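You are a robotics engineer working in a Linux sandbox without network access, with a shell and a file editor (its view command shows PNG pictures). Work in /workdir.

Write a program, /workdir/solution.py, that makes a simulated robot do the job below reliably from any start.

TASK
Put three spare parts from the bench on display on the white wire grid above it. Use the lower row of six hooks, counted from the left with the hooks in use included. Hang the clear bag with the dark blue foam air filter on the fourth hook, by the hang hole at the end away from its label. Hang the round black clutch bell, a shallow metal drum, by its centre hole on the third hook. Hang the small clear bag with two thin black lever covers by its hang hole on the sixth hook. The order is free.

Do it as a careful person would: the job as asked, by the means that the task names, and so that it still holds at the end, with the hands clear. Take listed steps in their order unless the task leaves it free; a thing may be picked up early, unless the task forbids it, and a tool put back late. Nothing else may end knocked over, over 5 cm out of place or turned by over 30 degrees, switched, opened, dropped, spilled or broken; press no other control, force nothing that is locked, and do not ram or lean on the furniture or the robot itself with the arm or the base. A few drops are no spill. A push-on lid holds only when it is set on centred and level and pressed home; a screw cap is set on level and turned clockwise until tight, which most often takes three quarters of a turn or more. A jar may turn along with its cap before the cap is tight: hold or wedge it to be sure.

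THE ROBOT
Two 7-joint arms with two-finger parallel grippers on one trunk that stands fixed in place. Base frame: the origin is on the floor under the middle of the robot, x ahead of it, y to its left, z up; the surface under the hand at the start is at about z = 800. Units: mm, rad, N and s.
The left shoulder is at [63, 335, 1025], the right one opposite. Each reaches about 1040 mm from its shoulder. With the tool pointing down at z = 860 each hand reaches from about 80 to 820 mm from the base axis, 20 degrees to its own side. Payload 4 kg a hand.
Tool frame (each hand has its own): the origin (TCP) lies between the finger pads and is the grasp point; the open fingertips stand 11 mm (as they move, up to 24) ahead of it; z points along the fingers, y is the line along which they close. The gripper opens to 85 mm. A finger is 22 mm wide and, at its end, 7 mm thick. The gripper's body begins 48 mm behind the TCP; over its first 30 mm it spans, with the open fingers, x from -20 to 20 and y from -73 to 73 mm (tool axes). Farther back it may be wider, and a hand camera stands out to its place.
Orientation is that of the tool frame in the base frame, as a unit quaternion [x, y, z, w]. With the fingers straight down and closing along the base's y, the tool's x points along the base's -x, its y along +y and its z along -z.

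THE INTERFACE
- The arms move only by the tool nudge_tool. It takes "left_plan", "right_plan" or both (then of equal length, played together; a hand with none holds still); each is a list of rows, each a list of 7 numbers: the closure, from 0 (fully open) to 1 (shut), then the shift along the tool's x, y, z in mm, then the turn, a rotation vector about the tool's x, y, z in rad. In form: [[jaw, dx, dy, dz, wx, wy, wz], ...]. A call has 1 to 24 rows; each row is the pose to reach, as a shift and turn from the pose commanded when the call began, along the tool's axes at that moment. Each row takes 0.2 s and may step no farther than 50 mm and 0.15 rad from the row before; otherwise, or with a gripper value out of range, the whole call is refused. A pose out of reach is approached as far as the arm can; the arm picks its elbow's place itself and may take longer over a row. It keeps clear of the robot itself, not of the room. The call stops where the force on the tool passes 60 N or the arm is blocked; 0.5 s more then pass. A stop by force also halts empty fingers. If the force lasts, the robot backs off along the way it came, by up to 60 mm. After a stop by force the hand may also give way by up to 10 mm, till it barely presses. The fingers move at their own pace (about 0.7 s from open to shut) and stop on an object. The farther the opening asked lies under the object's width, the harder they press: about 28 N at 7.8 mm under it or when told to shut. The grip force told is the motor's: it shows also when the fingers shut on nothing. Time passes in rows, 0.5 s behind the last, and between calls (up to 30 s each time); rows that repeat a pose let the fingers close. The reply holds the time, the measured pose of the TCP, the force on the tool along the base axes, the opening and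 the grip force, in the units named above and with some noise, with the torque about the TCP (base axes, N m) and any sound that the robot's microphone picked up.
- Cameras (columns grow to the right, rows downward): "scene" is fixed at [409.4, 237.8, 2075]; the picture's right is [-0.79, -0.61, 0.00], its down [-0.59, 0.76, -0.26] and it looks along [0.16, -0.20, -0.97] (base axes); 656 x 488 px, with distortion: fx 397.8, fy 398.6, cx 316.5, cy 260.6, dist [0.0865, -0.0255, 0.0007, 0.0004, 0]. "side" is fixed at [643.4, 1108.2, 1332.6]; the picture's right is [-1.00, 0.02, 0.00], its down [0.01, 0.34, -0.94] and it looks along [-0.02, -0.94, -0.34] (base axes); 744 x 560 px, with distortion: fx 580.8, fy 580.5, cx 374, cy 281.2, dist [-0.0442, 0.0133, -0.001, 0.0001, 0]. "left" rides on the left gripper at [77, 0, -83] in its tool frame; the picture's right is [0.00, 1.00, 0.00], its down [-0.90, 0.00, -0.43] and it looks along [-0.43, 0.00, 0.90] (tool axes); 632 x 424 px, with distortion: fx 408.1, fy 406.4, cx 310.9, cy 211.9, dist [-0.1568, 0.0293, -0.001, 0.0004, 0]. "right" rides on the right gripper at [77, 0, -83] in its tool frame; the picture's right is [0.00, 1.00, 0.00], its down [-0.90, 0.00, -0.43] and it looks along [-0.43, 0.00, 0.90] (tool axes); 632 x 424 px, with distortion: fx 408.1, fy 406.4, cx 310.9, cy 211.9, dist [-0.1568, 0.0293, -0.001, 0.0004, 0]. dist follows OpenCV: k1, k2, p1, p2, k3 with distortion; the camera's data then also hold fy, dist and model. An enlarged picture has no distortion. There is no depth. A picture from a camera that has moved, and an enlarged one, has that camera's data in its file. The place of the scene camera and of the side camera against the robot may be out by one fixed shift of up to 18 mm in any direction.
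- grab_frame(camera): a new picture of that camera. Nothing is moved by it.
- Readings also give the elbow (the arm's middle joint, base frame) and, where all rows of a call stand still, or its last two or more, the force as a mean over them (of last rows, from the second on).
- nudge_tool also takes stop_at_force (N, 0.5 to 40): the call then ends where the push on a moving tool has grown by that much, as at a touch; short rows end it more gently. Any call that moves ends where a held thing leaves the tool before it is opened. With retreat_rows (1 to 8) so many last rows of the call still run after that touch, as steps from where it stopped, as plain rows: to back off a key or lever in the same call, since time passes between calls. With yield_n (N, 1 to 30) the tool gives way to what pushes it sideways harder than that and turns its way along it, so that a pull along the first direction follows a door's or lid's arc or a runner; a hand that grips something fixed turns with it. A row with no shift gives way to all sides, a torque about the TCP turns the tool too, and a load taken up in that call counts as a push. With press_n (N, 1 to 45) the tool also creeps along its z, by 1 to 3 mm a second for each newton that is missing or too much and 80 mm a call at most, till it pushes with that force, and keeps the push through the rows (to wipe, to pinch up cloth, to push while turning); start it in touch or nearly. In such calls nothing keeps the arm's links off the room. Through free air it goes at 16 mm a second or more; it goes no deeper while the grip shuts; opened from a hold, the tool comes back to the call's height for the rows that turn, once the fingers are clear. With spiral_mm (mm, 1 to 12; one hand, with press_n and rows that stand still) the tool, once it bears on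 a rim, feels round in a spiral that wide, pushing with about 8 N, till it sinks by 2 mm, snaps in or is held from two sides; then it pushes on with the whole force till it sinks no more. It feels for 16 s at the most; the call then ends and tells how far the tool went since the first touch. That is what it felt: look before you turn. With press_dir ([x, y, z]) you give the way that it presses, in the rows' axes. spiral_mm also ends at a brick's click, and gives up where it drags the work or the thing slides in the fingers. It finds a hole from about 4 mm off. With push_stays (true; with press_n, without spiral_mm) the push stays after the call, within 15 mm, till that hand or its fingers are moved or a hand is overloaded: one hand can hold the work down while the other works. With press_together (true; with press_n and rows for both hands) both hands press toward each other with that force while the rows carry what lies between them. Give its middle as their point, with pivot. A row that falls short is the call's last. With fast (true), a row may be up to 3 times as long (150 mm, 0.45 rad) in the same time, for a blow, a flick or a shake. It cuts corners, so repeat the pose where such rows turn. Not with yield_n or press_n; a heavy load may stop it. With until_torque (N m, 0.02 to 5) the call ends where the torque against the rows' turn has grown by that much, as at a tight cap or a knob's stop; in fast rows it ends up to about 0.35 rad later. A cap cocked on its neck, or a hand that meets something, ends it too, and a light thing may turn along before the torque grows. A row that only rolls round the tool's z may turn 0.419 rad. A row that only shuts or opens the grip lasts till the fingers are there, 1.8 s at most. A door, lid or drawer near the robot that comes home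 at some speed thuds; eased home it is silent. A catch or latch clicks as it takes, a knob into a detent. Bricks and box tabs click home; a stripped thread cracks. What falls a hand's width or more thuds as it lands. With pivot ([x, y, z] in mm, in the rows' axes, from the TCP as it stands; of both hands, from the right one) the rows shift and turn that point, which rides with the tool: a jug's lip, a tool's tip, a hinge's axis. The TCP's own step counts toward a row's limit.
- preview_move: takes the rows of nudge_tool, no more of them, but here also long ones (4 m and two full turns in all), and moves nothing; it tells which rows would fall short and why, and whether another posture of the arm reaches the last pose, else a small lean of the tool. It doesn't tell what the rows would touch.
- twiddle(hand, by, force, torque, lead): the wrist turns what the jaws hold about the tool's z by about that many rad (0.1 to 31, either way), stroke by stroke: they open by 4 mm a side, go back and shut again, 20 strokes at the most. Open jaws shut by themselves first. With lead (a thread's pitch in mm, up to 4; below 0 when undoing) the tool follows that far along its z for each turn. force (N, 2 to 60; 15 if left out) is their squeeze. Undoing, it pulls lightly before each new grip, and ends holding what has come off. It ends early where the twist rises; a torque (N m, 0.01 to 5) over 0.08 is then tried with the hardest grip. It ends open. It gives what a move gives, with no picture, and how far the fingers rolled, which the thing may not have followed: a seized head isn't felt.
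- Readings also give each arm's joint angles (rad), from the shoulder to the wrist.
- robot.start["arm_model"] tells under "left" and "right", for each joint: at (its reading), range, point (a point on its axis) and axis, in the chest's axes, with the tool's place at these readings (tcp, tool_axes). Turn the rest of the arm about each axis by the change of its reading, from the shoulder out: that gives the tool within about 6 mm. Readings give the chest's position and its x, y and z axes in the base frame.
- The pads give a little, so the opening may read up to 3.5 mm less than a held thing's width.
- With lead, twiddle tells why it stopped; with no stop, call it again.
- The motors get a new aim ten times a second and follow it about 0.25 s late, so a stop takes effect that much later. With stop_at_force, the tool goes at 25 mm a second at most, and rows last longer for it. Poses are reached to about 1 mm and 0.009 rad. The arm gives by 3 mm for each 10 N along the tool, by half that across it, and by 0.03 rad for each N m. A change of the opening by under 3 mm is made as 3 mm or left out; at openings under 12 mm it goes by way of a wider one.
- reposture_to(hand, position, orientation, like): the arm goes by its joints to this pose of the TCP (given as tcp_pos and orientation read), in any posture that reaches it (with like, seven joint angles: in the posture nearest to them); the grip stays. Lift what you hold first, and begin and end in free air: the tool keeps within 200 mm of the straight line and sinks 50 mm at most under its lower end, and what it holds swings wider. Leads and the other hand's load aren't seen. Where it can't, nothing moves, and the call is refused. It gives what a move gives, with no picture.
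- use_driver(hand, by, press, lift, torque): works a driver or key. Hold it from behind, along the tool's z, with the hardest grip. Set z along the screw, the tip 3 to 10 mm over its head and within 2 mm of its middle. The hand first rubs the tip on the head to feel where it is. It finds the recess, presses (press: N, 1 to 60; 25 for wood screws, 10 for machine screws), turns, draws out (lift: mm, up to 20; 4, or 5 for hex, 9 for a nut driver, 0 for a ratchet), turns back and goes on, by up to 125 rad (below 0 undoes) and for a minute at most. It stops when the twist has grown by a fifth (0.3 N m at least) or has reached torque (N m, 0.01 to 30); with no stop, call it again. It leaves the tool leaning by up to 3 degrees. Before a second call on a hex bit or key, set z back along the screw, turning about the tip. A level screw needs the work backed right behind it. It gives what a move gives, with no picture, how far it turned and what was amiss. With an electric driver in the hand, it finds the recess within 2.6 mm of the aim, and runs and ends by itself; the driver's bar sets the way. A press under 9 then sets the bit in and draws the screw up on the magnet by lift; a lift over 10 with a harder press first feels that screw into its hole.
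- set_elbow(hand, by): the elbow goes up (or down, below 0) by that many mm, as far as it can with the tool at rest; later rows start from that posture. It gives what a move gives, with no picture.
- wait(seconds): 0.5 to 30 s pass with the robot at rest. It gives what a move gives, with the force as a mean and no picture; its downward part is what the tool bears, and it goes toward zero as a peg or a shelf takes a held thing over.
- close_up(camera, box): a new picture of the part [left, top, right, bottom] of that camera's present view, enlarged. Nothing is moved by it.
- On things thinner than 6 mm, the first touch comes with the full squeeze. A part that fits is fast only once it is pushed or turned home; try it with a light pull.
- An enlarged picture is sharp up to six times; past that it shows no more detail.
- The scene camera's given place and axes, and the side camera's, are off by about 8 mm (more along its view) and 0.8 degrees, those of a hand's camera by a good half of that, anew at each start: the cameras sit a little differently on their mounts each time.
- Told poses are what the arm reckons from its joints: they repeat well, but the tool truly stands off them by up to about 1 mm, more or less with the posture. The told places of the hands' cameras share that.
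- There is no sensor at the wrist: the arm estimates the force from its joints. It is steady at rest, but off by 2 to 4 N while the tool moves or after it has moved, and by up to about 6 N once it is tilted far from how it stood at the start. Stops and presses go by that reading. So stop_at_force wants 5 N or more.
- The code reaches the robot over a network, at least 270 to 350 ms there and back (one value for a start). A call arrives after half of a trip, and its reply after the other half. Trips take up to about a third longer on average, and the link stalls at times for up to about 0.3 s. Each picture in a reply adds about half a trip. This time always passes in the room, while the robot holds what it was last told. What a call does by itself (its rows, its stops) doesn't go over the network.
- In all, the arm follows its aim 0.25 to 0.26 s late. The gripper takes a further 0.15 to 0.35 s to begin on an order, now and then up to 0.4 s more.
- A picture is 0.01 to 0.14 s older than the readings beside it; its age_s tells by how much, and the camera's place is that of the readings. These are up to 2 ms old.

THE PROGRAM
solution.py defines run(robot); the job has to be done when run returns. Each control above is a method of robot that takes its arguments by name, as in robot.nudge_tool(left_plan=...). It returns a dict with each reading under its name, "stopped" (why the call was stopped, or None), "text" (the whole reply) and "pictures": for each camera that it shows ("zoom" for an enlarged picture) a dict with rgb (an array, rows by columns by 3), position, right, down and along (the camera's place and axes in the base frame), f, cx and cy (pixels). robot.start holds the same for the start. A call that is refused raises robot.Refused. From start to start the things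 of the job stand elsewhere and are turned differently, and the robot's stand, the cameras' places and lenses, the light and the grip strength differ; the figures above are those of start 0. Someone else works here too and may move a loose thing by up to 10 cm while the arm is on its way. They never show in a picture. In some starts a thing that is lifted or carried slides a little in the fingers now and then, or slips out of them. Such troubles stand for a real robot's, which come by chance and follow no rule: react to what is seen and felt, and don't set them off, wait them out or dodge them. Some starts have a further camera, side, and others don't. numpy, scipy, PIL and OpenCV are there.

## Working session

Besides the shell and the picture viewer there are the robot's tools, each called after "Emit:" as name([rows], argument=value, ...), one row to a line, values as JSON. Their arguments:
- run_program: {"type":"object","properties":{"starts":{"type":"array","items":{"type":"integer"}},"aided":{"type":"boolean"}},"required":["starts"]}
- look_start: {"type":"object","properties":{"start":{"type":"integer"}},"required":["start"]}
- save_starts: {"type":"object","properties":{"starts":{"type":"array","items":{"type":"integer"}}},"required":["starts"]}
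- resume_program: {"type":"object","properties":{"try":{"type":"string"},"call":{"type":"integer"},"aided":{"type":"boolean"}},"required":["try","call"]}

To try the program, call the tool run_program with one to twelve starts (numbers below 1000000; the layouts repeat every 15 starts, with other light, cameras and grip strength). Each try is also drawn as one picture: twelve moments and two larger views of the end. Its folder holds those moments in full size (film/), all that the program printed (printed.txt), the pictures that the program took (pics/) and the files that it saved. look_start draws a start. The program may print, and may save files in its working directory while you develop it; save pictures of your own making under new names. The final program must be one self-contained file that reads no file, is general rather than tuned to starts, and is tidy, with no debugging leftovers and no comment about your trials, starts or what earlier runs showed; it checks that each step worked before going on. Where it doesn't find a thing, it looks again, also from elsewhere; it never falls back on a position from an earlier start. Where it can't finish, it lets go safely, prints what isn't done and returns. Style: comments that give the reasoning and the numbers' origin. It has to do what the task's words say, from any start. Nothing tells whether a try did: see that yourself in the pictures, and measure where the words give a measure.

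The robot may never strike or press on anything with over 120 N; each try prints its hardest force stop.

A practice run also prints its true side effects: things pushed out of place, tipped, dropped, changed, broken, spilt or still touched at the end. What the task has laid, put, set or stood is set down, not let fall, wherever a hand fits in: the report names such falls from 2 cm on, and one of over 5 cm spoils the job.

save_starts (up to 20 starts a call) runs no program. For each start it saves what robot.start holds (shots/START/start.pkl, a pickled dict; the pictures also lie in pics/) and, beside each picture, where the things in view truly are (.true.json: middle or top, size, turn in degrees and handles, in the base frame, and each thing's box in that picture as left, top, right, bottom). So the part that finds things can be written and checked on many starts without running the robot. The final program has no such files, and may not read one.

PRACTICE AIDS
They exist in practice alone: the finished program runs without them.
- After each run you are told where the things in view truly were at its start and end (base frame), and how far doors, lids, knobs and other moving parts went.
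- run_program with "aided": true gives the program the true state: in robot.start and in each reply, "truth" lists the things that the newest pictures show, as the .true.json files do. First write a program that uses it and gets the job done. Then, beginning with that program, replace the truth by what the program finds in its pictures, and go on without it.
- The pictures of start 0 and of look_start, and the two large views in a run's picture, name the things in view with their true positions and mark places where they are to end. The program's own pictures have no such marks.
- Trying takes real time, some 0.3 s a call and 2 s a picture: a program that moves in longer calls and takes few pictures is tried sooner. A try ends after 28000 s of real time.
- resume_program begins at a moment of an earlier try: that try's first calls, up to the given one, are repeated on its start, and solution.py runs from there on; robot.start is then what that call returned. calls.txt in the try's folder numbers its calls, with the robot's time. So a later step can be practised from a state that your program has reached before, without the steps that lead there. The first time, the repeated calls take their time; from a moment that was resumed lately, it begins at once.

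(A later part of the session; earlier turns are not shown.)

```bash
cd /workdir; L=runs/030_start205/log.txt; n=$(grep -n "pic v.*_Covers" $L | head -1 | cut -d: -f1); tail -n +$n $L | grep -v "pic v" | awk '/= measure_hook/{p=1} p' | cut -c1-260 | head -120
```

```text
 = measure_hook [ 929.9 -275.4 1127.9] TRUE [297.0, -284.0, 808.0] yaw 77.0 tilt 0 cpu 1.1
  . r t 312.8 [ 580. -180.  930.] e [-0.4 -0.4  0.5] F [1.1, -0.9, 1.4] w 85.2 q -0.26 0.96 -1.23 1.31 0.89 1.45 -0.89  
  . r t 314.8 [ 600. -280. 1130.] e [-0.2 -0.7  0. ] F [2.1, 0.6, -0.2] w 85.2 q -0.51 0.63 -1.30 1.15 0.77 1.54 -0.59  
   fit Covers [345.1 -37.9 808. ][ 0.  0. 12.] share 0.00 moved [0. 0. 0.][0. 0. 0.]
   fit Covers [345.1 -37.9 808. ][  -0.   -0. -168.] share 0.00 moved [0. 0. 0.][0. 0. 0.]
   fit Covers [ 651.  -550.1  815.8][-1.5  1.  97.7] share 0.25 moved [ 2.3 -1.9  7.8][-0.2  1.5  0.7]
   fit Covers [ 649.8 -542.3  820.4][ -0.5  -1.1 -82.8] share 0.38 moved [-5.6  2.  12.4][ 0.3 -1.1 -1.3]
   fit Covers [ 658.6 -642.6  808.1][ 0.  -0.5 91.5] share 0.45 moved [-1.3  1.3  0.1][-0.3 -0.3 -1.5]
   fit Covers [ 658.5 -634.7  808.9][ -0.5   0.5 -88.5] share 0.38 moved [-2.1 -0.7  0.9][-0.7  0.1 -1.5]
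  = spot (None, 0) TRUE [297.0, -284.0, 808.0] yaw 77.0 tilt 0 cpu 0.8
  . r t 319.8 [ 400. -280. 1130.] e [-0.2 -0.2  0.2] F [1.7, 1.1, 0.3] w 85.2 q -0.10 -0.12 -0.24 1.73 0.01 1.27 -0.14  
   fit Covers [ 298.  -284.3  809.7][ 0.  -0.7 77. ] share 0.95 moved [ 1.  -0.4  1.7][-0.4 -0.5 -0.5]
   fit Covers [ 299.5 -281.9  812.3][   0.6    1.  -101.7] share 0.71 moved [-0.7  1.3  4.3][-0.3  0.9  0.8]
   fit Covers [ 293.9 -298.9  807.4][ 0.1 -1.4 76.8] share 0.52 moved [-2.6  0.2 -0.6][-0.8 -1.  -0.7]
   fit Covers [ 297.9 -295.   815.5][   2.    -0.6 -102.9] share 0.63 moved [-2.2  2.8  7.5][1.5 1.1 1.1]
   fit Covers [ 305.8 -264.6  818.9][-1.3 -1.5 76.9] share 0.47 moved [-1.6 -3.1 10.9][-1.8 -0.3  0.9]
   fit Covers [ 303.2 -258.8  808.3][   0.4    2.4 -102.7] share 0.48 moved [-4.8 -0.8  0.3][-1.4  1.6  1.3]
   fit Covers [ 297.2 -284.6  809.4][-0.5 -1.  77.1] share 0.92 moved [ 1.   0.7 -0.3][-0.5  0.1  0. ]
   fit Covers [ 297.6 -283.3  809.8][   4.7    2.3 -102.7] share 0.60 moved [ 0.6 -0.6  0.1][0.6 3.9 0.1]
  = spot ([ 297.2 -284.6  809.4][-0.5 -1.  77.1], 0.925) TRUE [297.0, -284.0, 808.0] yaw 77.0 tilt 0 cpu 1.3
 = search [ 297.2 -284.6  809.4][-0.5 -1.  77.1] TRUE [297.0, -284.0, 808.0] yaw 77.0 tilt 0 cpu 2.1
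  = choose_grasp [ 0.   0.  21.4][180.   0.   0.] TRUE [297.0, -284.0, 808.0] yaw 77.0 tilt 0 cpu 0.0
  . r t 327.4 [ 297.2 -284.6  995.8] e [ 0.1 -0.5  0.1] F [1.5, 0.0, 0.3] w 85.2 q -1.25 0.48 -1.91 2.10 0.48 1.26 0.49  
   fit Covers [ 297.  -284.3  807.5][ 0.3  0.1 77.3] share 0.82 moved [-0.1 -1.  -0.5][ 0.3 -0.1  0.3]
   fit Covers [ 298.1 -279.6  809.6][   2.6    1.2 -101.8] share 0.65 moved [-0.2 -0.3  1.6][0.6 2.4 1.2]
   fit Covers [ 437.1 -496.3  808. ][  0.   0. 116.] share 0.00 moved [0. 0. 0.][0. 0. 0.]
   fit Covers [ 437.1 -496.3  808. ][  0.   0. -64.] share 0.00 moved [0. 0. 0.][ 0.  0. -0.]
   fit Covers [  82.1 -411.3  808. ][ 0.  0. 40.] share 0.00 moved [0. 0. 0.][0. 0. 0.]
   fit Covers [  82.1 -411.3  808. ][  -0.   -0. -140.] share 0.00 moved [0. 0. 0.][ 0.  0. -0.]
   fit Covers [ 297.2 -284.2  808.6][ 0.3 -0.9 77.2] share 0.87 moved [ 0.1 -0.2  1.1][-0.6 -0.7 -0.1]
   fit Covers [ 298.3 -279.5  809.9][   1.4    0.6 -101.4] share 0.50 moved [-0.5  0.2  2.4][0.6 1.2 1.3]
  = spot ([ 297.2 -284.2  808.6][ 0.3 -0.9 77.2], 0.875) TRUE [297.0, -284.0, 808.0] yaw 77.0 tilt 0 cpu 0.6
 = hover_over [ 297.2 -284.2  808.6][ 0.   0.  77.2] TRUE [297.0, -284.0, 808.0] yaw 77.0 tilt 0 cpu 0.6
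 = choose_grasp [ 0.   0.  21.4][180.   0.   0.] TRUE [297.0, -284.0, 808.0] yaw 77.0 tilt 0 cpu 0.0
  . r t 335.2 [ 297.2 -284.2  861.8] e [ 0.1 -0.7 -0. ] F [0.6, -0.1, 0.8] w 52.5 q -0.81 0.53 -1.32 2.38 0.76 0.78 0.27  
   fit Covers [ 297.2 -284.2  807.9][-0.1 -0.  77.2] share 0.88 moved [-0.9  0.1 -0.7][-0.1  0.  -0. ]
  = still_there [ 297.2 -284.2  807.9][ 0.   0.  77.2] TRUE [297.0, -284.0, 808.0] yaw 77.0 tilt 0 cpu 0.1
  . r t 336.7 [ 297.2 -284.2  851.3] e [-0.2 -0.1  0.3] F [1.6, 1.0, 1.6] w 52.5 q -0.76 0.54 -1.27 2.40 0.81 0.74 0.23  
  . r t 338.8 [ 297.2 -284.2  815.3] e [-0.3 -0.1 13.8] F [1.3, -0.3, 2.6] w 52.5 q -0.66 0.57 -1.15 2.43 0.91 0.67 0.14 stopped in row 5 (right hand): the force on the tool changed by as much as  
   fit Covers [ 297.2 -284.1  808.2][ 0.2 -0.  77.2] share 0.93 moved [ 0.1 -0.   0.3][ 0.1 -0.1  0. ]
  = still_there [ 297.2 -284.1  808.2][ 0.   0.  77.2] TRUE [297.0, -284.0, 808.0] yaw 77.0 tilt 0 cpu 0.1
  . r t 340.4 [ 296.9 -284.3  830.4] e [ 0.2  0.  -0. ] F [1.4, -0.2, 0.2] w 52.5 q -0.66 0.57 -1.15 2.43 0.91 0.67 0.14  
  . r t 342.5 [ 296.9 -284.3  830.4] e [0.4 0.3 0.9] F [1.7, -0.5, 4.1] w 39.9 q -0.67 0.57 -1.16 2.43 0.90 0.67 0.15  
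  . r t 344.1 [ 296.9 -284.3  905.4] e [-0.4  0.5 -0.5] F [0.8, -0.4, 1.0] w 39.9 q -0.99 0.46 -1.53 2.30 0.60 0.91 0.42  
 = pick [ 0.  -0.  23.2][180.   0.   0.] TRUE [296.0, -284.0, 882.0] yaw 77.0 tilt 0 cpu 0.2
   fit Covers [ 296.9 -284.3  881.8][ 0.1 -0.1 77.1] share 0.99 moved [-0.1  0.  -0.3][ 0.   0.1 -0.2]
   fit Covers [ 296.9 -284.3  881.8][ 0.1 -0.1 77.1] share 0.99 moved [-0.1  0.  -0.3][ 0.   0.1 -0.2]
  = see_in_hand [-0.1 -0.  23.5] hole [60.5  0.2 23.6] turn [ 0.   0.1 -0.2] TRUE in hand [-0.4 -0.4 22.9] tilt 0
  . r t 349.5 [ 580. -180.  930.] e [-0.3  0.5  0.2] F [0.9, 1.4, 0.2] w 39.9 q -0.24 0.91 -1.13 1.31 0.81 1.40 -0.85  
   fit Covers [ 579.7 -179.4  906.6][ 0.2  0.1 -0.1] share 0.98 moved [-0.1  0.  -0.3][ 0.1  0.2 -0.2]
   fit Covers [ 579.7 -179.4  906.6][ 0.2  0.1 -0.1] share 0.98 moved [-0.1  0.  -0.3][ 0.1  0.2 -0.2]
  = see_in_hand [-0.1 -0.  23.6] hole [60.5  0.1 23.7] turn [ 0.1  0.2 -0.2] TRUE in hand [ 0.3  0.5 23.2] tilt 0
 = carry None TRUE [580.0, -180.0, 907.0] yaw 0.0 tilt 0 cpu 0.4
   . r t 352.9 [ 859.1 -275.4 1086.3] e [-87.9  99.  -35.6] F [1.7, 0.8, -2.7] w 22.5 q -0.16 0.68 -0.80 1.66 1.94 0.70 -1.81 stopped in row 10 (right hand): the held thing left the tool; the commanded ['heard: thud, thud']
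   EXC thread Trouble('it did not get to the grid')
  EXC hang Trouble('it did not get to the grid')
  . r t 354.2 [ 771.2 -176.4 1050.7] e [-0.1  0.1 -0.3] F [1.8, 0.6, -2.9] w 0.0 q -0.16 0.68 -0.80 1.66 1.94 0.71 -1.81  
  . r t 356.0 [ 771.2 -176.4 1050.7] e [-0.1  0.1 -0.3] F [1.8, 0.6, -2.9] w 51.9 q -0.16 0.68 -0.80 1.66 1.94 0.71 -1.81  
  . r t 357.8 [ 771.2 -176.4 1050.7] e [-0.1  0.1 -0.3] F [1.7, 0.6, -2.9] w 85.2 q -0.16 0.68 -0.80 1.66 1.94 0.71 -1.81  
 = let_go None TRUE [857.0, -269.0, 811.0] yaw 175.0 tilt 177 cpu 0.0
  . r t 360.5 [ 580. -180.  930.] e [0.1 0.5 0.8] F [0.5, 0.9, 1.3] w 85.2 q -0.24 0.92 -1.15 1.31 0.82 1.41 -0.85  
  . r t 362.6 [ 720.  -176.3 1100. ] e [ 0.4 -0.2  0.3] F [1.5, 1.1, -0.6] w 85.2 q -0.26 0.68 -1.13 1.32 1.17 1.06 -0.98  
   fit Covers [ 858.8 -268.7  812.6][ -3.8   0.5 175.8] share 0.92 moved [ 1.9 -0.4  4.6][ 0.2  2.5 -0.2]
   fit Covers [ 857.2 -269.1  810.3][-0.6  0.8 -3.9] share 0.95 moved [-0.5 -0.1  2.3][-0.7  0.8  0.1]
   fit Covers [ 845.3 -268.9  807.2][  0.5   1.7 177.2] share 0.51 moved [-0.2  0.4 -0.8][ 1.1 -0.3 -0.3]
   fit Covers [ 847.8 -268.3  811.2][-1.  -1.7 -3.3] share 0.54 moved [1.2 0.4 3.2][-0.9 -1.7  0.7]
   fit Covers [ 853.6 -267.5  816.4][ 23.3  -2.4 170. ] share 0.51 moved [-6.4 -0.8  4.1][-1.9 20.3  3.5]
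   fit Covers [ 849.2 -268.6  810.2][-10.8  26.4  -6.4] share 0.71 moved [11.3 -0.7 -3.4][-11.5 -10.6   1.3]
   fit Covers [ 848.4 -264.2  829.6][ 26.6 -13.1 167.3] share 0.52 moved [-2.8 -0.9  4.1][-9.  17.1  4. ]
   fit Covers [ 848.  -267.6  814.1][-11.   27.2  -6.4] share 0.71 moved [18.1 -1.6 -8.4][-11.7  -9.9   1.2]
   fit Covers [ 848.6 -262.7  835.4][ 28.8  50.2 167. ] share 0.53 moved [-8.1 -0.2  1.3][ 8.9 17.2 -6.1]
   fit Covers [ 848.6 -265.8  822.8][-25.3  19.3  -3.2] share 0.60 moved [20.3  2.1 -8.9][ -1.5 -17.1  -3.5]
   fit Covers [ 741.5 -316.9  800.4][  -0.2   -1.8 -178.5] share 0.38 moved [-5.   2.2 -7.6][ 1.2 -0.1  2.5]
   fit Covers [ 738.5 -314.5  808.6][-1.5 -1.1  0.3] share 0.35 moved [ 3.4 -1.4  0.6][-1.5 -1.1  1.3]
   fit Covers [ 715.2 -310.7  802.2][ 58.8  19.1 159.8] share 0.39 moved [ -0.5  -7.6 -19.3][-10.3  -4.3  -1. ]
   fit Covers [ 726.7 -314.2  804.8][-46.3  22.6   2.3] share 0.42 moved [  8.8   2.8 -11.8][-23.  -14.4  -2.9]
   fit Covers [ 717.5 -305.2  819.5][ 55.7  16.1 161.2] share 0.31 moved [ -1.9  -6.3 -11.7][-12.4  -2.1  -0.8]
   fit Covers [ 726.9 -311.7  813.6][-46.4  27.3   3. ] share 0.41 moved [ 13.7   4.2 -12.5][-23.4 -10.3  -0. ]
   fit Covers [ 737.  -304.3  838. ][-40.   58.9 164.8] share 0.39 moved [-0.6 -1.2 -6.9][12.9 -8.7  1.9]
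   fit Covers [ 733.  -303.6  840.7][-34.8 -34.5  -0.5] share 0.26 moved [-1.2  0.4 -2.5][-9.7  0.9  0.5]
   fit Covers [ 856.8 -269.3  811.2][ 0.1  1.4 -4. ] share 0.93 moved [-0.3 -0.2  0.9][0.7 0.6 1.3]
   fit Covers [ 857.9 -268.7  814.3][ -3.2  -1.8 175.1] share 0.63 moved [ 2.4 -0.4  4. ][-1.9  2.8 -1. ]
  = spot ([ 856.8 -269.3  811.2][ 0.1  1.4 -4. ], 0.927) TRUE [857.0, -269.0, 811.0] yaw 175.0 tilt 177 cpu 3.1
 = search [ 856.8 -269.3  811.2][ 0.1  1.4 -4. ] TRUE [857.0, -269.0, 811.0] yaw 175.0 tilt 177 cpu 3.1
  = choose_grasp [-0.1  0.  24.2][175.7   0.   39. ] TRUE [857.0, -269.0, 811.0] yaw 175.0 tilt 177 cpu 0.0
  . r t 369.0 [ 787.2 -264.4  984.9] e [-0.1  0.1  0.3] F [1.8, 0.6, -0.1] w 85.2 q -0.15 0.86 -0.68 0.98 0.72 1.07 -0.55  
   fit Covers [ 858.2 -268.9  814.1][ -3.7   0.4 174.7] share 0.74 moved [0.9 0.8 6.1][0.1 2.4 0.3]
   fit Covers [ 856.7 -268.8  811.9][-0.1  0.8 -4.5] share 0.93 moved [-1.  -0.8  3.9][-0.2  0.8 -0.5]
   fit Covers [ 874.5 -270.1  812.8][ -1.7   0.  176.5] share 0.39 moved [ 1.1 -0.6  4.8][-0.   1.1  2. ]
   fit Covers [ 871.9 -270.   814.6][-0.7 -0.9 -4.4] share 0.48 moved [-3.6  0.5  6.6][-0.7 -0.9 -0.4]
   fit Covers [ 873.1 -270.2  814.8][ 49.6  14.5 170.1] share 0.56 moved [-0.8  0.5 -3.1][10.4  4.  -0.2]
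   fit Covers [ 866.2 -269.6  811.1][ 0.6 27.1 -4.3] share 0.72 moved [  0.3  -0.5 -10.2][-0.2 -8.9 -0.5]
   fit Covers [ 870.5 -270.1  815.8][ 45.4   8.4 170.1] share 0.51 moved [ -6.8   0.4 -10.2][ 6.2  6.4 -0.4]
   fit Covers [ 864.6 -269.5  812.9][-0.3 25.1 -4.2] share 0.70 moved [  8.1  -0.4 -16. ][ -1.  -11.   -0.6]
   fit Covers [ 868.6 -269.3  834.2][ 54.6  11.6 170. ] share 0.59 moved [-5.1 -1.  -4.6][ 9.1  0.6 -0.1]
   fit Covers [ 864.2 -269.4  814.2][-0.7 25.2 -4.1] share 0.70 moved [ 17.8   0.6 -23.3][ -1.4 -10.9  -0.6]
   fit Covers [ 847.8 -267.9  817.8][ -2.7  -0.1 174.6] share 0.37 moved [-2.8  0.   9.8][-0.1  1.8  0.2]
   fit Covers [ 846.8 -268.   811.8][ 0.3 -0.1 -4.5] share 0.52 moved [ 1.7 -0.3  3.8][ 0.4 -0.1  1. ]
   fit Covers [ 856.4 -268.8  814.2][ 39.5   8.6 171.3] share 0.49 moved [-2.3  0.4  3.9][ 6.2 10.2 -2.1]
   fit Covers [ 850.  -268.2  816.2][-2.5 35.4 -3.2] share 0.61 moved [ 0.5 -0.3  1.7][-3.7 -0.8  1. ]
   fit Covers [ 856.9 -268.9  815.9][ 35.8   8.5 171.8] share 0.48 moved [-9.6  0.5 -3.7][ 5.9 12.7 -2.3]
   fit Covers [ 854.1 -268.5  817.6][-5.8 22.9 -3.2] share 0.62 moved [ 9.3 -0.1 -4. ][ -6.3 -13.4   0.1]
   fit Covers [ 847.6 -268.   841.1][-15.  -42.  171.5] share 0.55 moved [-0.7  0.   0.6][-15.8  -3.   -0.9]
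   fit Covers [ 854.1 -268.7  816.9][11.4 -1.  -4.4] share 0.63 moved [  3.6  -5.4 -23.8][-0.6 11.3 -1.5]
   fit Covers [ 856.6 -269.   812.2][-0.1  1.5 -4.4] share 0.94 moved [-0.1 -0.2  0.3][0.  0.7 0. ]
   fit Covers [ 858.1 -269.   814.2][ -2.4   1.2 174.3] share 0.66 moved [1.6 0.1 2.2][ 0.6  2.3 -1.2]
  = spot ([ 856.6 -269.   812.2][-0.1  1.5 -4.4], 0.935) TRUE [857.0, -269.0, 811.0] yaw 175.0 tilt 177 cpu 3.0
 = hover_over [ 856.6 -269.   812.2][ 0.   0.  -4.4] TRUE [857.0, -269.0, 811.0] yaw 175.0 tilt 177 cpu 3.0
 = choose_grasp [-0.1  0.  23.9][177.3   0.   31.3] TRUE [857.0, -269.0, 811.0] yaw 175.0 tilt 177 cpu 0.0
  . r t 379.3 [ 856.5 -269.   868. ] e [-0.2 -0.  -0.4] F [0.3, 0.3, 0.7] w 51.9 q -0.04 1.20 -0.62 0.55 0.71 1.16 -0.38  
   fit Covers [ 857.2 -268.7  811.7][ 0.   2.2 -4.4] share 0.95 moved [-0.4  0.3 -0.6][-0.1  2.2  0. ]
  = still_there [ 857.2 -268.7  811.7][ 0.   0.  -4.4] TRUE [857.0, -269.0, 811.0] yaw 175.0 tilt 177 cpu 0.1
  . r t 380.9 [ 857.2 -268.7  857.6] e [-0.6 -0.2 -0. ] F [0.5, -0.2, 0.1] w 51.9 q -0.04 1.21 -0.62 0.56 0.71 1.14 -0.39  
  . r t 383.3 [ 857.2 -268.7  821.6] e [ 0.2 -0.3 10.5] F [2.6, -0.4, 0.8] w 51.9 q -0.04 1.22 -0.60 0.61 0.71 1.07 -0.41 stopped in row 5 (right hand): the force on the tool changed by as much as  
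   fit Covers [ 858.9 -268.2  809. ][-0.2  0.8 -4.4] share 0.97 moved [-0.4 -0.4 -2.7][-0.3  0.8  0. ]
  = still_there [ 858.9 -268.2  809. ][ 0.   0.  -4.4] TRUE [859.0, -269.0, 808.0] yaw 176.0 tilt 180 cpu 0.1
  . r t 384.8 [ 857.4 -269.   833.4] e [-0.3  0.5  0.2] F [2.0, -0.6, -0.1] w 51.9 q -0.04 1.23 -0.60 0.60 0.70 1.09 -0.40  
  . r t 387.1 [ 857.4 -269.   833.4] e [-0.3  0.4  0.4] F [2.1, -0.5, 0.2] w 39.9 q -0.04 1.23 -0.60 0.60 0.70 1.09 -0.40  
  . r t 388.7 [ 857.4 -269.   908.4] e [ 0.1  0.  -0.1] F [2.2, 0.2, -0.3] w 39.9 q -0.01 1.18 -0.61 0.44 0.66 1.26 -0.32  
 = pick [-8.8 -0.  24.2][177.3   0.   31.3] TRUE [860.0, -269.0, 882.0] yaw 175.0 tilt 180 cpu 0.2
```

```bash
cd /workdir; L=runs/030_start205/log.txt; awk '/t 388.7/{p=1} p' $L | grep -v "pic v" | awk '/^ *fit /{ if (n++>400) next; if ($0 !~ /share 0.[789]/) next } {print}' | cut -c1-230 | head -70; cat runs/030_start205/printed.txt
```

```text
  . r t 388.7 [ 857.4 -269.   908.4] e [ 0.1  0.  -0.1] F [2.2, 0.2, -0.3] w 39.9 q -0.01 1.18 -0.61 0.44 0.66 1.26 -0.32  
 = pick [-8.8 -0.  24.2][177.3   0.   31.3] TRUE [860.0, -269.0, 882.0] yaw 175.0 tilt 180 cpu 0.2
 . r t 390.7 [ 815.7 -265.6 1020.9] e [ 0.6 -0.8  1.4] F [1.9, -0.3, 0.7] w 39.9 q -0.01 1.00 -0.60 0.45 0.61 1.42 -0.32  
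  . r t 391.9 [ 815.7 -265.6 1020.9] e [ 1.3 -0.3  0.4] F [2.3, 0.7, 0.8] w 39.9 q -0.01 1.01 -0.60 0.45 0.62 1.42 -0.32  
  . r t 396.1 [ 297.2 -284.2  995. ] e [98.4 20.7 38.2] F [1.4, 0.4, -0.2] w 23.7 q -0.94 0.53 -1.63 1.80 0.52 1.34 0.34 stopped (right hand): the held thing left the tool; the commanded pose is n ['heard: thud']
  . r t 403.4 [ 330.  -277.3  889.7] e [-0.6  0.7  0.9] F [1.1, 0.9, -0.3] w 0.0 q -0.86 0.59 -1.45 2.25 0.75 0.93 0.21  
  . r t 407.5 [ 297.2 -284.2  818. ] e [1.9 1.4 6. ] F [1.0, 0.6, 1.6] w 0.0 q -0.66 0.65 -1.21 2.43 1.01 0.74 0.01 stopped in row 10 (right hand): the force on the tool changed by as much as 
  . r t 409.5 [ 299.1 -282.8  824. ] e [ 0.2 -0.3 -0.5] F [1.0, 0.4, 0.7] w 51.9 q -0.67 0.65 -1.21 2.43 1.01 0.73 0.01  
  . r t 411.4 [ 299.1 -282.5  964. ] e [ 0.1 -0.9 -0.6] F [1.2, -0.4, -0.1] w 51.9 q -1.14 0.53 -1.82 2.17 0.56 1.18 0.39  
  . r t 413.2 [ 299.1 -282.5  964. ] e [ 0.2 -1.  -0.2] F [1.5, 0.2, 0.2] w 85.2 q -1.14 0.53 -1.82 2.17 0.56 1.18 0.39  
 = let_go None TRUE [458.0, -289.0, 808.0] yaw 138.0 tilt 0 cpu 0.0
  . r t 418.6 [ 299.3 -283.5 1130. ] e [ 0.2 -0.3 -0.1] F [1.4, 0.2, 0.9] w 85.2 q 0.19 -0.36 -0.05 1.90 0.05 1.35 -0.24  
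   fit Covers [ 457.6 -289.2  809.5][  0.3  -0.4 138.3] share 0.94 moved [1.4 0.2 1.5][-0.2 -0.3 -0.2]
   fit Covers [ 455.7 -288.   812.2][  0.1   0.4 -40.5] share 0.81 moved [ 0.9 -0.5  4.2][-0.1  0.4  1. ]
   fit Covers [ 476.1 -304.9  805.6][ -0.9  -0.6 138.1] share 0.77 moved [ 0.9 -0.4 -2.4][-0.7  0.5  0.6]
   fit Covers [ 480.2 -309.   810.1][ -0.    0.3 -40.7] share 0.71 moved [0.3 0.2 2.1][-0.1  0.2  1.8]
   fit Covers [ 480.4 -306.7  795. ][ 24.7 -17.  138.2] share 0.73 moved [-11.1  -2.2 -18.1][-5.1  1.7 -0.5]
   fit Covers [ 480.7 -308.9  805.6][ 18.6   0.5 140.2] share 0.79 moved [ -6.5  -7.6 -20.4][-6.4 -0.8 -0.1]
   fit Covers [ 467.4 -298.3  811.6][ -3.4   3.1 137.7] share 0.77 moved [  3.2  -9.7 -26.3][-10.9  -8.5   1.5]
   fit Covers [ 457.2 -289.4  809.7][  0.7   0.3 138.3] share 0.96 moved [0.1 0.4 0.2][ 0.7 -0.1 -0. ]
  = spot ([ 457.2 -289.4  809.7][  0.7   0.3 138.3], 0.964) TRUE [458.0, -289.0, 808.0] yaw 138.0 tilt 0 cpu 2.8
 = search [ 457.2 -289.4  809.7][  0.7   0.3 138.3] TRUE [458.0, -289.0, 808.0] yaw 138.0 tilt 0 cpu 2.8
  = choose_grasp [ 0.   0.  21.4][180.   0.   0.] TRUE [458.0, -289.0, 808.0] yaw 138.0 tilt 0 cpu 0.0
  . r t 428.8 [ 457.2 -289.4  996.1] e [ 0.3 -0.4  0.4] F [1.6, 0.6, 0.5] w 85.2 q -0.74 0.65 -1.40 1.69 0.66 1.38 1.65  
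   fit Covers [ 458.1 -289.3  809.1][  1.    0.1 138.2] share 0.96 moved [-1.2  0.4  1.1][ 0.4 -0.7 -0.3]
   fit Covers [ 458.1 -289.3  808.9][  1.1   1.5 138.1] share 0.96 moved [ -2.2   0.6 -14.7][  1.9 -36.4  -1.3]
   fit Covers [ 454.1 -285.6  814.8][  3.3   7.1 -41.5] share 0.73 moved [ 1.2 -0.4 -6.7][-0.4 43.6 -0.3]
   fit Covers [ 458.2 -289.1  809.5][  1.4   0.2 138.2] share 0.98 moved [-0.  -0.2  0.4][ 0.2 -0.2  0. ]
  = spot ([ 458.2 -289.1  809.5][  1.4   0.2 138.2], 0.979) TRUE [458.0, -289.0, 808.0] yaw 138.0 tilt 0 cpu 1.8
 = hover_over [ 458.2 -289.1  809.5][  0.    0.  138.2] TRUE [458.0, -289.0, 808.0] yaw 138.0 tilt 0 cpu 1.8
 = choose_grasp [ 0.   0.  21.4][180.   0.   0.] TRUE [458.0, -289.0, 808.0] yaw 138.0 tilt 0 cpu 0.0
  . r t 437.7 [ 458.2 -289.1  862.7] e [-0.8  0.3 -0.2] F [2.1, 0.3, 0.7] w 51.9 q -0.63 0.81 -1.20 1.91 0.88 1.07 1.47  
   fit Covers [ 458.3 -289.3  808.5][  0.3  -0.1 138.2] share 0.98 moved [-1.2  0.1 -1. ][-0.  -0.2  0. ]
  = still_there [ 458.3 -289.3  808.5][  0.    0.  138.2] TRUE [458.0, -289.0, 808.0] yaw 138.0 tilt 0 cpu 0.1
  . r t 439.3 [ 458.3 -289.3  851.9] e [ 0.3 -0.2 -0.2] F [1.2, 0.5, 1.3] w 51.9 q -0.62 0.83 -1.17 1.92 0.90 1.05 1.46  
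  . r t 441.4 [ 458.3 -289.3  815.9] e [ 0.3  0.2 13.2] F [1.2, 0.3, 2.1] w 51.9 q -0.60 0.86 -1.13 1.94 0.95 1.00 1.42 stopped in row 5 (right hand): the force on the tool changed by as much as  
   fit Covers [ 457.9 -289.   808.4][  0.1  -0.  138.2] share 0.99 moved [-0.5  0.  -0.1][ 0.  -0.1  0. ]
  = still_there [ 457.9 -289.   808.4][  0.    0.  138.2] TRUE [458.0, -289.0, 808.0] yaw 138.0 tilt 0 cpu 0.1
  . r t 443.0 [ 458.6 -289.1  830.4] e [ 0.  -0.5 -0.1] F [1.2, -0.1, 0.9] w 51.9 q -0.60 0.85 -1.13 1.94 0.94 1.00 1.42  
  . r t 445.3 [ 458.6 -289.1  830.4] e [ 0.4 -0.2  1. ] F [1.3, 0.0, 3.1] w 39.9 q -0.60 0.85 -1.13 1.94 0.94 1.00 1.43  
  . r t 446.9 [ 458.6 -289.1  905.4] e [-0.2  0.   0.3] F [1.4, -0.2, -0.1] w 39.9 q -0.67 0.74 -1.25 1.85 0.78 1.15 1.55  
 = pick [ 0.  -0.  23.2][180.   0.   0.] TRUE [458.0, -288.0, 882.0] yaw 138.0 tilt 0 cpu 0.2
   fit Covers [ 458.1 -288.8  882.4][  0.   -0.2 138.2] share 0.99 moved [-0.   0.  -0.2][-0.1 -0.1  0.2]
   fit Covers [ 458.1 -288.8  882.4][  0.   -0.2 138.2] share 0.99 moved [0.7 0.  0.8][-0.1 -0.1  0.2]
  = see_in_hand [ 0.7 -0.  23.5] hole [61.3 -0.2 23.3] turn [-0.1 -0.1  0.2] TRUE in hand [ 1.1  0.5 23.7] tilt 0
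  . r t 455.6 [ 580. -180.  930.] e [ 0.2 -0.3  0.4] F [1.6, 0.3, 1.0] w 39.9 q -0.24 0.92 -1.13 1.30 0.81 1.41 -0.84  
   fit Covers [ 580.9 -180.2  903.2][0.1 0.3 0.4] share 0.93 moved [-0.1  0.  -1. ][0.1 0.3 0.1]
   fit Covers [ 580.9 -180.2  903.2][0.1 0.3 0.4] share 0.93 moved [0.4 0.  1. ][ 0.1 -1.7  0.1]
  = see_in_hand [ 0.7 -0.  27.2] hole [61.3 -0.1 27.5] turn [0.1 0.3 0.1] TRUE in hand [ 0.8  0.8 27.4] tilt 0
  EXC carry Trouble('it slid toward the fingertips')
  . r t 457.4 [ 580. -180.  930.] e [ 0.2 -0.3  0.5] F [1.6, 0.3, 1.0] w 39.9 q -0.24 0.92 -1.13 1.30 0.81 1.41 -0.84  
  . r t 465.4 [ 458.2 -289.1  930.5] e [ 0.1 -0.2  0.3] F [1.8, 1.9, 0.4] w 39.9 q -0.70 0.72 -1.31 1.81 0.75 1.22 1.57  
  . r t 470.5 [ 458.2 -289.1  818.9] e [ 0.4 -0.3 16.4] F [2.1, 0.0, 2.1] w 39.9 q -0.60 0.84 -1.13 1.94 0.93 1.00 1.44 stopped in row 13 (right hand): the force on the tool changed by as much as 
  . r t 472.1 [ 458.6 -289.4  835.3] e [-0.1  0.   0. ] F [2.0, 0.2, 1.2] w 51.9 q -0.60 0.84 -1.13 1.94 0.93 1.00 1.44  
  . r t 473.9 [ 458.5 -289.6  975.3] e [0.2 0.5 0. ] F [1.8, 1.5, -0.4] w 51.6 q -0.73 0.66 -1.36 1.73 0.67 1.31 1.64  
  . r t 475.8 [ 458.5 -289.6  975.3] e [-0.1  0.1  0.4] F [1.9, 1.9, 0.5] w 85.2 q -0.73 0.66 -1.36 1.73 0.67 1.31 1.64  
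 = let_go None TRUE [458.0, -289.0, 808.0] yaw 138.0 tilt 0 cpu 0.0
  . r t 483.2 [ 458.4 -289.5 1130. ] e [ 0.1 -0.4  0. ] F [3.4, 0.6, 0.5] w 85.2 q -1.09 0.38 -1.67 1.58 0.52 1.37 -0.59  
   fit Covers [ 458.2 -289.2  809.6][  0.   -0.9 138. ] share 0.96 moved [-1.1  0.1  1.6][-0.7 -0.3 -0.5]
   fit Covers [ 456.1 -287.4  806.7][  0.5   0.8 -43.1] share 0.77 moved [-0.2 -0.1 -1.3][ 0.2  0.9 -1.6]
   fit Covers [ 458.  -289.5  810.1][  0.3  -2.7 138. ] share 0.99 moved [-1.6  0.4  0.6][-1.2 -0.7 -0.1]
  = spot ([ 458.  -289.5  810.1][  0.3  -2.7 138. ], 0.992) TRUE [458.0, -289.0, 808.0] yaw 138.0 tilt 0 cpu 2.0
 = search [ 458.  -289.5  810.1][  0.3  -2.7 138. ] TRUE [458.0, -289.0, 808.0] yaw 138.0 tilt 0 cpu 2.0
  = choose_grasp [ 0.   0.  21.4][180.   0.   0.] TRUE [458.0, -289.0, 808.0] yaw 138.0 tilt 0 cpu 0.0
  . r t 493.6 [ 458.  -289.5  996.5] e [ 0.2 -0.3  0.3] F [1.1, 0.4, 1.0] w 85.2 q -0.74 0.66 -1.41 1.69 0.66 1.38 1.64  
   fit Covers [ 457.7 -288.9  808.7][  1.1   0.2 138.1] share 0.96 moved [-1.3 -0.4  0.7][ 0.5 -0.7 -0.4]
   fit Covers [ 464.6 -295.1  807.2][  9.2  26.3 -40.8] share 0.70 moved [ 7.2  2.  -9.9][10.9 -9.  -1.1]
   fit Covers [ 464.8 -295.3  806.4][ 24.5  -7.5 136.8] share 0.74 moved [-15.3  -3.6 -17.4][-10.2  16.4  -2. ]
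   fit Covers [ 457.7 -288.9  809.6][  4.3   4.3 138.1] share 0.97 moved [-18.8 -10.7 -25.3][-19.1  22.5  -5.9]
   fit Covers [ 457.8 -288.8  809.1][  1.3   0.4 138.1] share 0.99 moved [ 0.1 -0.2  0.4][ 0.2 -0.1  0. ]
the bag with the air filter: it no longer lay under the hand
the bag with the air filter: seen hanging on hook 4
the clutch bell: seen hanging on hook 3
the bag of lever covers: it did not get to the grid
the bag of lever covers: it has to be fetched back first
the bag of lever covers: it slid toward the fingertips
the bag of lever covers: seen hanging on hook 6
```

```bash
cd /workdir; grep -n " 35[2-9]\.\| 39[0-9]\.\| 41[0-3]\." runs/030_start205/calls.txt | cut -c1-150; cat > solution.py <<'E'
def run(robot):
    robot.wait(seconds=1)
E
```

```text
172:172 352.9 s nudge_tool
173:173 354.2 s nudge_tool
174:174 356.0 s nudge_tool
175:175 357.8 s nudge_tool
191:191 390.7 s nudge_tool
192:192 391.9 s nudge_tool
193:193 396.1 s reposture_to
197:197 411.4 s nudge_tool
198:198 413.2 s nudge_tool
```

View /workdir/runs/030_start112/film.png

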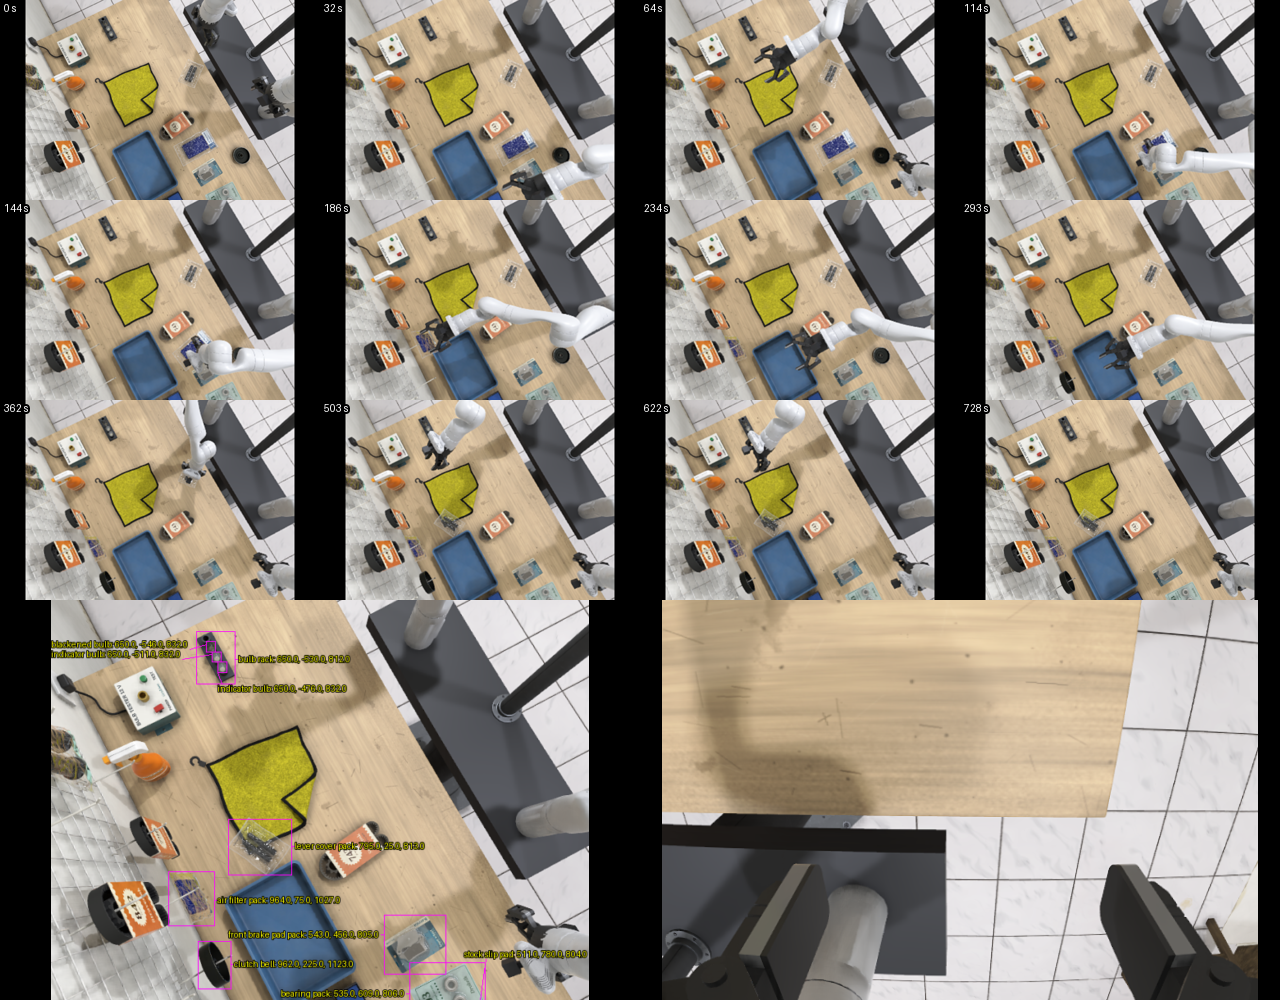

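Emit:
resume_program(try="030_start205", call=175)

```text
start 205: the program ran to its end; ended at 360 s after 1 calls; force stops 0; side effects: none; picture: runs/031_start205/film.png
truly, at the start (base frame, mm): air filter pack middle [521.0, 260.0, 808.0], turned -90.0 degrees; fourth lower bench hook top [980.0, 25.0, 1130.0], turned -90.0 degrees; clutch bell middle [329.0, 297.0, 812.0], turned -92.0 degrees; third lower bench hook top [980.0, 175.0, 1130.0], turned -90.0 degrees; lever cover pack middle [297.0, -284.0, 808.0], turned -13.0 degrees; sixth lower bench hook top [980.0, -275.0, 1130.0], turned -90.0 degrees; 743 drive belt pack middle [562.0, 111.0, 811.0], turned -83.0 degrees
truly, at the end (base frame, mm): air filter pack middle [964.0, 25.0, 1027.0], turned -90.0 degrees; fourth lower bench hook top [980.0, 25.0, 1130.0], turned -90.0 degrees; clutch bell middle [962.0, 174.0, 1123.0], turned -90.0 degrees; third lower bench hook top [980.0, 175.0, 1130.0], turned -90.0 degrees; lever cover pack middle [857.0, -269.0, 811.0], turned 85.0 degrees; sixth lower bench hook top [980.0, -275.0, 1130.0], turned -90.0 degrees; 790 drive belt pack middle [975.0, -125.0, 1048.0], turned -90.0 degrees; microfibre cloth middle [690.0, -161.0, 805.0], its own corners [[679.0, -116.0, 808.0], [535.0, -284.0, 811.0], [822.0, -306.0, 804.0], [830.0, -20.0, 804.0]], 91% lying open; degreaser spray bottle trigger middle [991.0, -355.0, 980.0], turned to -0.0 degrees (shut 0.0, open 20.0); cloth hook middle [838.0, -325.0, 802.0], turned -140.0 degrees; degreaser spray bottle middle [960.0, -355.0, 912.0], turned 180.0 degrees; bearing pack middle [524.0, 559.0, 806.0], turned -93.0 degrees; front brake pad pack middle [532.0, 406.0, 805.0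], turned -87.0 degrees; hand grip pack middle [990.0, -275.0, 1337.0], turned -90.0 degrees; tester power switch middle [858.0, -492.0, 857.0], turned to -12.0 degrees (shut -12.0, open 12.0); stock slip pad middle [500.0, 730.0, 804.0], turned -87.0 degrees
truly, parts that move: sundries drawer slides from 0 (shut) to 330 (open) mm: 0 at the start, 0 to 0 on the way, 0 at the end; plugs drawer slides from 0 (shut) to 330 (open) mm: 0 at the start, 0 to 0 on the way, 0 at the end; brakes drawer slides from 0 (shut) to 330 (open) mm: 0 at the start, 0 to 0 on the way, 0 at the end; degreaser spray bottle trigger turns from 0 (shut) to 20 (open) degrees: -0 at the start, -0 to -0 on the way, -0 at the end; tester power switch turns from -12 (shut) to 12 (open) degrees: -12 at the start, -12 to -12 on the way, -12 at the end; test button slides from 0 (shut) to 4 (open) mm: -0 at the start, -0 to -0 on the way, -0 at the end
```

Emit:
resume_program(try="030_start205", call=198)

```text
start 205: the program ran to its end; ended at 412 s after 1 calls; force stops 0; side effects: lever covers is still touched; picture: runs/032_start205/film.png
truly, at the start (base frame, mm): air filter pack middle [521.0, 260.0, 808.0], turned -90.0 degrees; fourth lower bench hook top [980.0, 25.0, 1130.0], turned -90.0 degrees; clutch bell middle [329.0, 297.0, 812.0], turned -92.0 degrees; third lower bench hook top [980.0, 175.0, 1130.0], turned -90.0 degrees; lever cover pack middle [297.0, -284.0, 808.0], turned -13.0 degrees; sixth lower bench hook top [980.0, -275.0, 1130.0], turned -90.0 degrees; 743 drive belt pack middle [562.0, 111.0, 811.0], turned -83.0 degrees
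truly, at the end (base frame, mm): air filter pack middle [964.0, 25.0, 1027.0], turned -90.0 degrees; fourth lower bench hook top [980.0, 25.0, 1130.0], turned -90.0 degrees; clutch bell middle [962.0, 174.0, 1123.0], turned -90.0 degrees; third lower bench hook top [980.0, 175.0, 1130.0], turned -90.0 degrees; lever cover pack middle [194.0, -335.0, 720.0], turned 11.0 degrees; sixth lower bench hook top [980.0, -275.0, 1130.0], turned -90.0 degrees; bearing pack middle [524.0, 559.0, 806.0], turned -93.0 degrees; front brake pad pack middle [532.0, 406.0, 805.0], turned -87.0 degrees; sundries drawer middle [443.0, -382.0, 679.0], slid to -0.0 (shut 0.0, open 330.0); stock slip pad middle [500.0, 730.0, 804.0], turned -87.0 degrees
truly, parts that move: degreaser spray bottle trigger turns from 0 (shut) to 20 (open) degrees: -0 at the start, -0 to -0 on the way, -0 at the end; tester power switch turns from -12 (shut) to 12 (open) degrees: -12 at the start, -12 to -12 on the way, -12 at the end; test button slides from 0 (shut) to 4 (open) mm: -0 at the start, -0 to -0 on the way, -0 at the end; sundries drawer slides from 0 (shut) to 330 (open) mm: -0 at the start, -0 to -0 on the way, -0 at the end
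```

```bash
cd /workdir; cat dev/drop.py; for d in runs/02[5-9]_* runs/030_*; do grep -H "= pick" $d/log.txt 2>/dev/null | grep -v "\]\[ *-\?180\. *-\?0\. *-\?0\. *\]" | cut -c1-170; done; echo; for d in runs/02[5-9]_* runs/030_*; do grep -A4 "= pick" $d/log.txt | awk -v d=$d '/= pick/{lean=($0 !~ /\]\[ *-?180\. *-?0\. *-?0\. *\]/)} lean && /left the tool/{print d, substr($0,1,150)}'; done
```

```text
# ---- development only: lets the part go on purpose on the way to the hook, to practise the recovery
_drop={'left':{}, 'rng':None, 'part':None}
NDROP=2
_thread=thread
def thread(arm,part,bend,held):
    if _drop['rng'] is None: _drop['rng']=np.random.default_rng(int(arm.first_picture['rgb'].sum())%100000)
    n=_drop['left'].setdefault(part.name,NDROP)
    if n>0:
        _drop['left'][part.name]-=1; _drop['part']=part
    try: return _thread(arm,part,bend,held)
    finally: _drop['part']=None
_play=Arm.play
def play(self,poses,**o):
    part=_drop['part']
    if part is None or len(poses)<8: return _play(self,poses,**o)
    _drop['part']=None
    k=int(_drop['rng'].integers(2,len(poses)+1))
    poses=(poses+[poses[-1]]*4)[:k+4]
    # rows in two batches at most; the fingers open in row k
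    first=max(0,len(poses)-18)
    if first: _play(self,poses[:first])
    steps=[inv(self.aim)@t for t in poses[first:]]
    rows=[[1.0 if i+first<k-1 else max(0,1-(part.width+12)/85),*s[:3,3].tolist(),*rotvec_of(s).tolist()] for i,s in enumerate(steps)]
    self.arrive(self.robot.nudge_tool(**{self.side+'_plan':rows}),poses[-1])
    log('HARNESS left the tool',poses[min(k+1,len(poses)-1)][:3,3],'e [0 0 0]')
    self.grip(0)
    return 'dropped'
Arm.play=play
runs/027_start112/log.txt: = pick [-2.1 -0.  24. ][179.8   0.    7.9] TRUE [777.0, -264.0, 885.0] yaw 24.0 tilt 5 cpu 0.2
runs/028_start207/log.txt: = pick [-12.9  -0.   22.6][173.9   0.   46.6] TRUE [823.0, -234.0, 882.0] yaw -50.0 tilt 1 cpu 0.2
runs/028_start209/log.txt: = pick [-14.8  -0.   21.3][171.7   0.   54.1] TRUE [920.0, -224.0, 879.0] yaw 17.0 tilt 2 cpu 0.2
runs/029_start200/log.txt: = pick [-4.3 -0.  24.5][179.3   0.   15.7] TRUE [747.0, -96.0, 886.0] yaw 8.0 tilt 0 cpu 0.2
runs/029_start200/log.txt: = pick [-12.9  -0.   22.6][173.9   0.   46.6] TRUE [881.0, -215.0, 883.0] yaw -11.0 tilt 0 cpu 0.1
runs/029_start201/log.txt: = pick [-37.7  -0.   -4. ][171.7   0.   54.1] TRUE [966.0, 291.0, 909.0] yaw 1.0 tilt 16 cpu 0.2
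runs/029_start201/log.txt: = pick [-4.3 -0.  24.5][179.3   0.   15.7] TRUE [720.0, -107.0, 889.0] yaw -12.0 tilt 3 cpu 0.2
runs/029_start201/log.txt: = pick [-10.9  -0.   23.6][175.7   0.   39. ] TRUE [831.0, -99.0, 886.0] yaw 2.0 tilt 0 cpu 0.2
runs/029_start202/log.txt: = pick [-14.8  -0.   21.3][171.7   0.   54.1] TRUE [898.0, -125.0, 882.0] yaw 12.0 tilt 0 cpu 0.2
runs/029_start202/log.txt: = pick [-8.8 -0.  24.2][177.3   0.   31.3] TRUE [814.0, -101.0, 886.0] yaw 11.0 tilt 1 cpu 0.2
runs/029_start203/log.txt: = pick [-31.9  -0.   10.4][179.3   0.   15.7] TRUE [864.0, 353.0, 910.0] yaw 1.0 tilt 16 cpu 0.2
runs/029_start203/log.txt: = pick [-7.4 -0.  16.8][169.1   0.   61.6] TRUE [962.0, 218.0, 887.0] yaw 10.0 tilt 0 cpu 0.1
runs/029_start206/log.txt: = pick [-37.2  -0.   -0.6][173.9   0.   46.6] TRUE [797.0, 297.0, 812.0] yaw -73.0 tilt 0 cpu 0.2
runs/029_start206/log.txt: = pick [-37.2  -0.   -0.6][173.9   0.   46.6] TRUE [795.0, 295.0, 886.0] yaw -73.0 tilt 0 cpu 0.2
runs/029_start208/log.txt: = pick [-36.3  -0.    2.6][175.7   0.   39. ] TRUE [902.0, 301.0, 909.0] yaw 221.0 tilt 165 cpu 0.1
runs/029_start208/log.txt: = pick [-16.3  -0.   19.7][169.1   0.   61.6] TRUE [922.0, -195.0, 882.0] yaw 160.0 tilt 180 cpu 0.2
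runs/029_start208/log.txt: = pick [-4.3 -0.  24.5][179.3   0.   15.7] TRUE [760.0, -98.0, 887.0] yaw 187.0 tilt 180 cpu 0.2
runs/030_start205/log.txt: = pick [-8.8 -0.  24.2][177.3   0.   31.3] TRUE [860.0, -269.0, 882.0] yaw 175.0 tilt 180 cpu 0.2

runs/030_start205   . r t 396.1 [ 297.2 -284.2  995. ] e [98.4 20.7 38.2] F [1.4, 0.4, -0.2] w 23.7 q -0.94 0.53 -1.63 1.80 0.52 1.34 0.34 stopped (right hand): the hel
```

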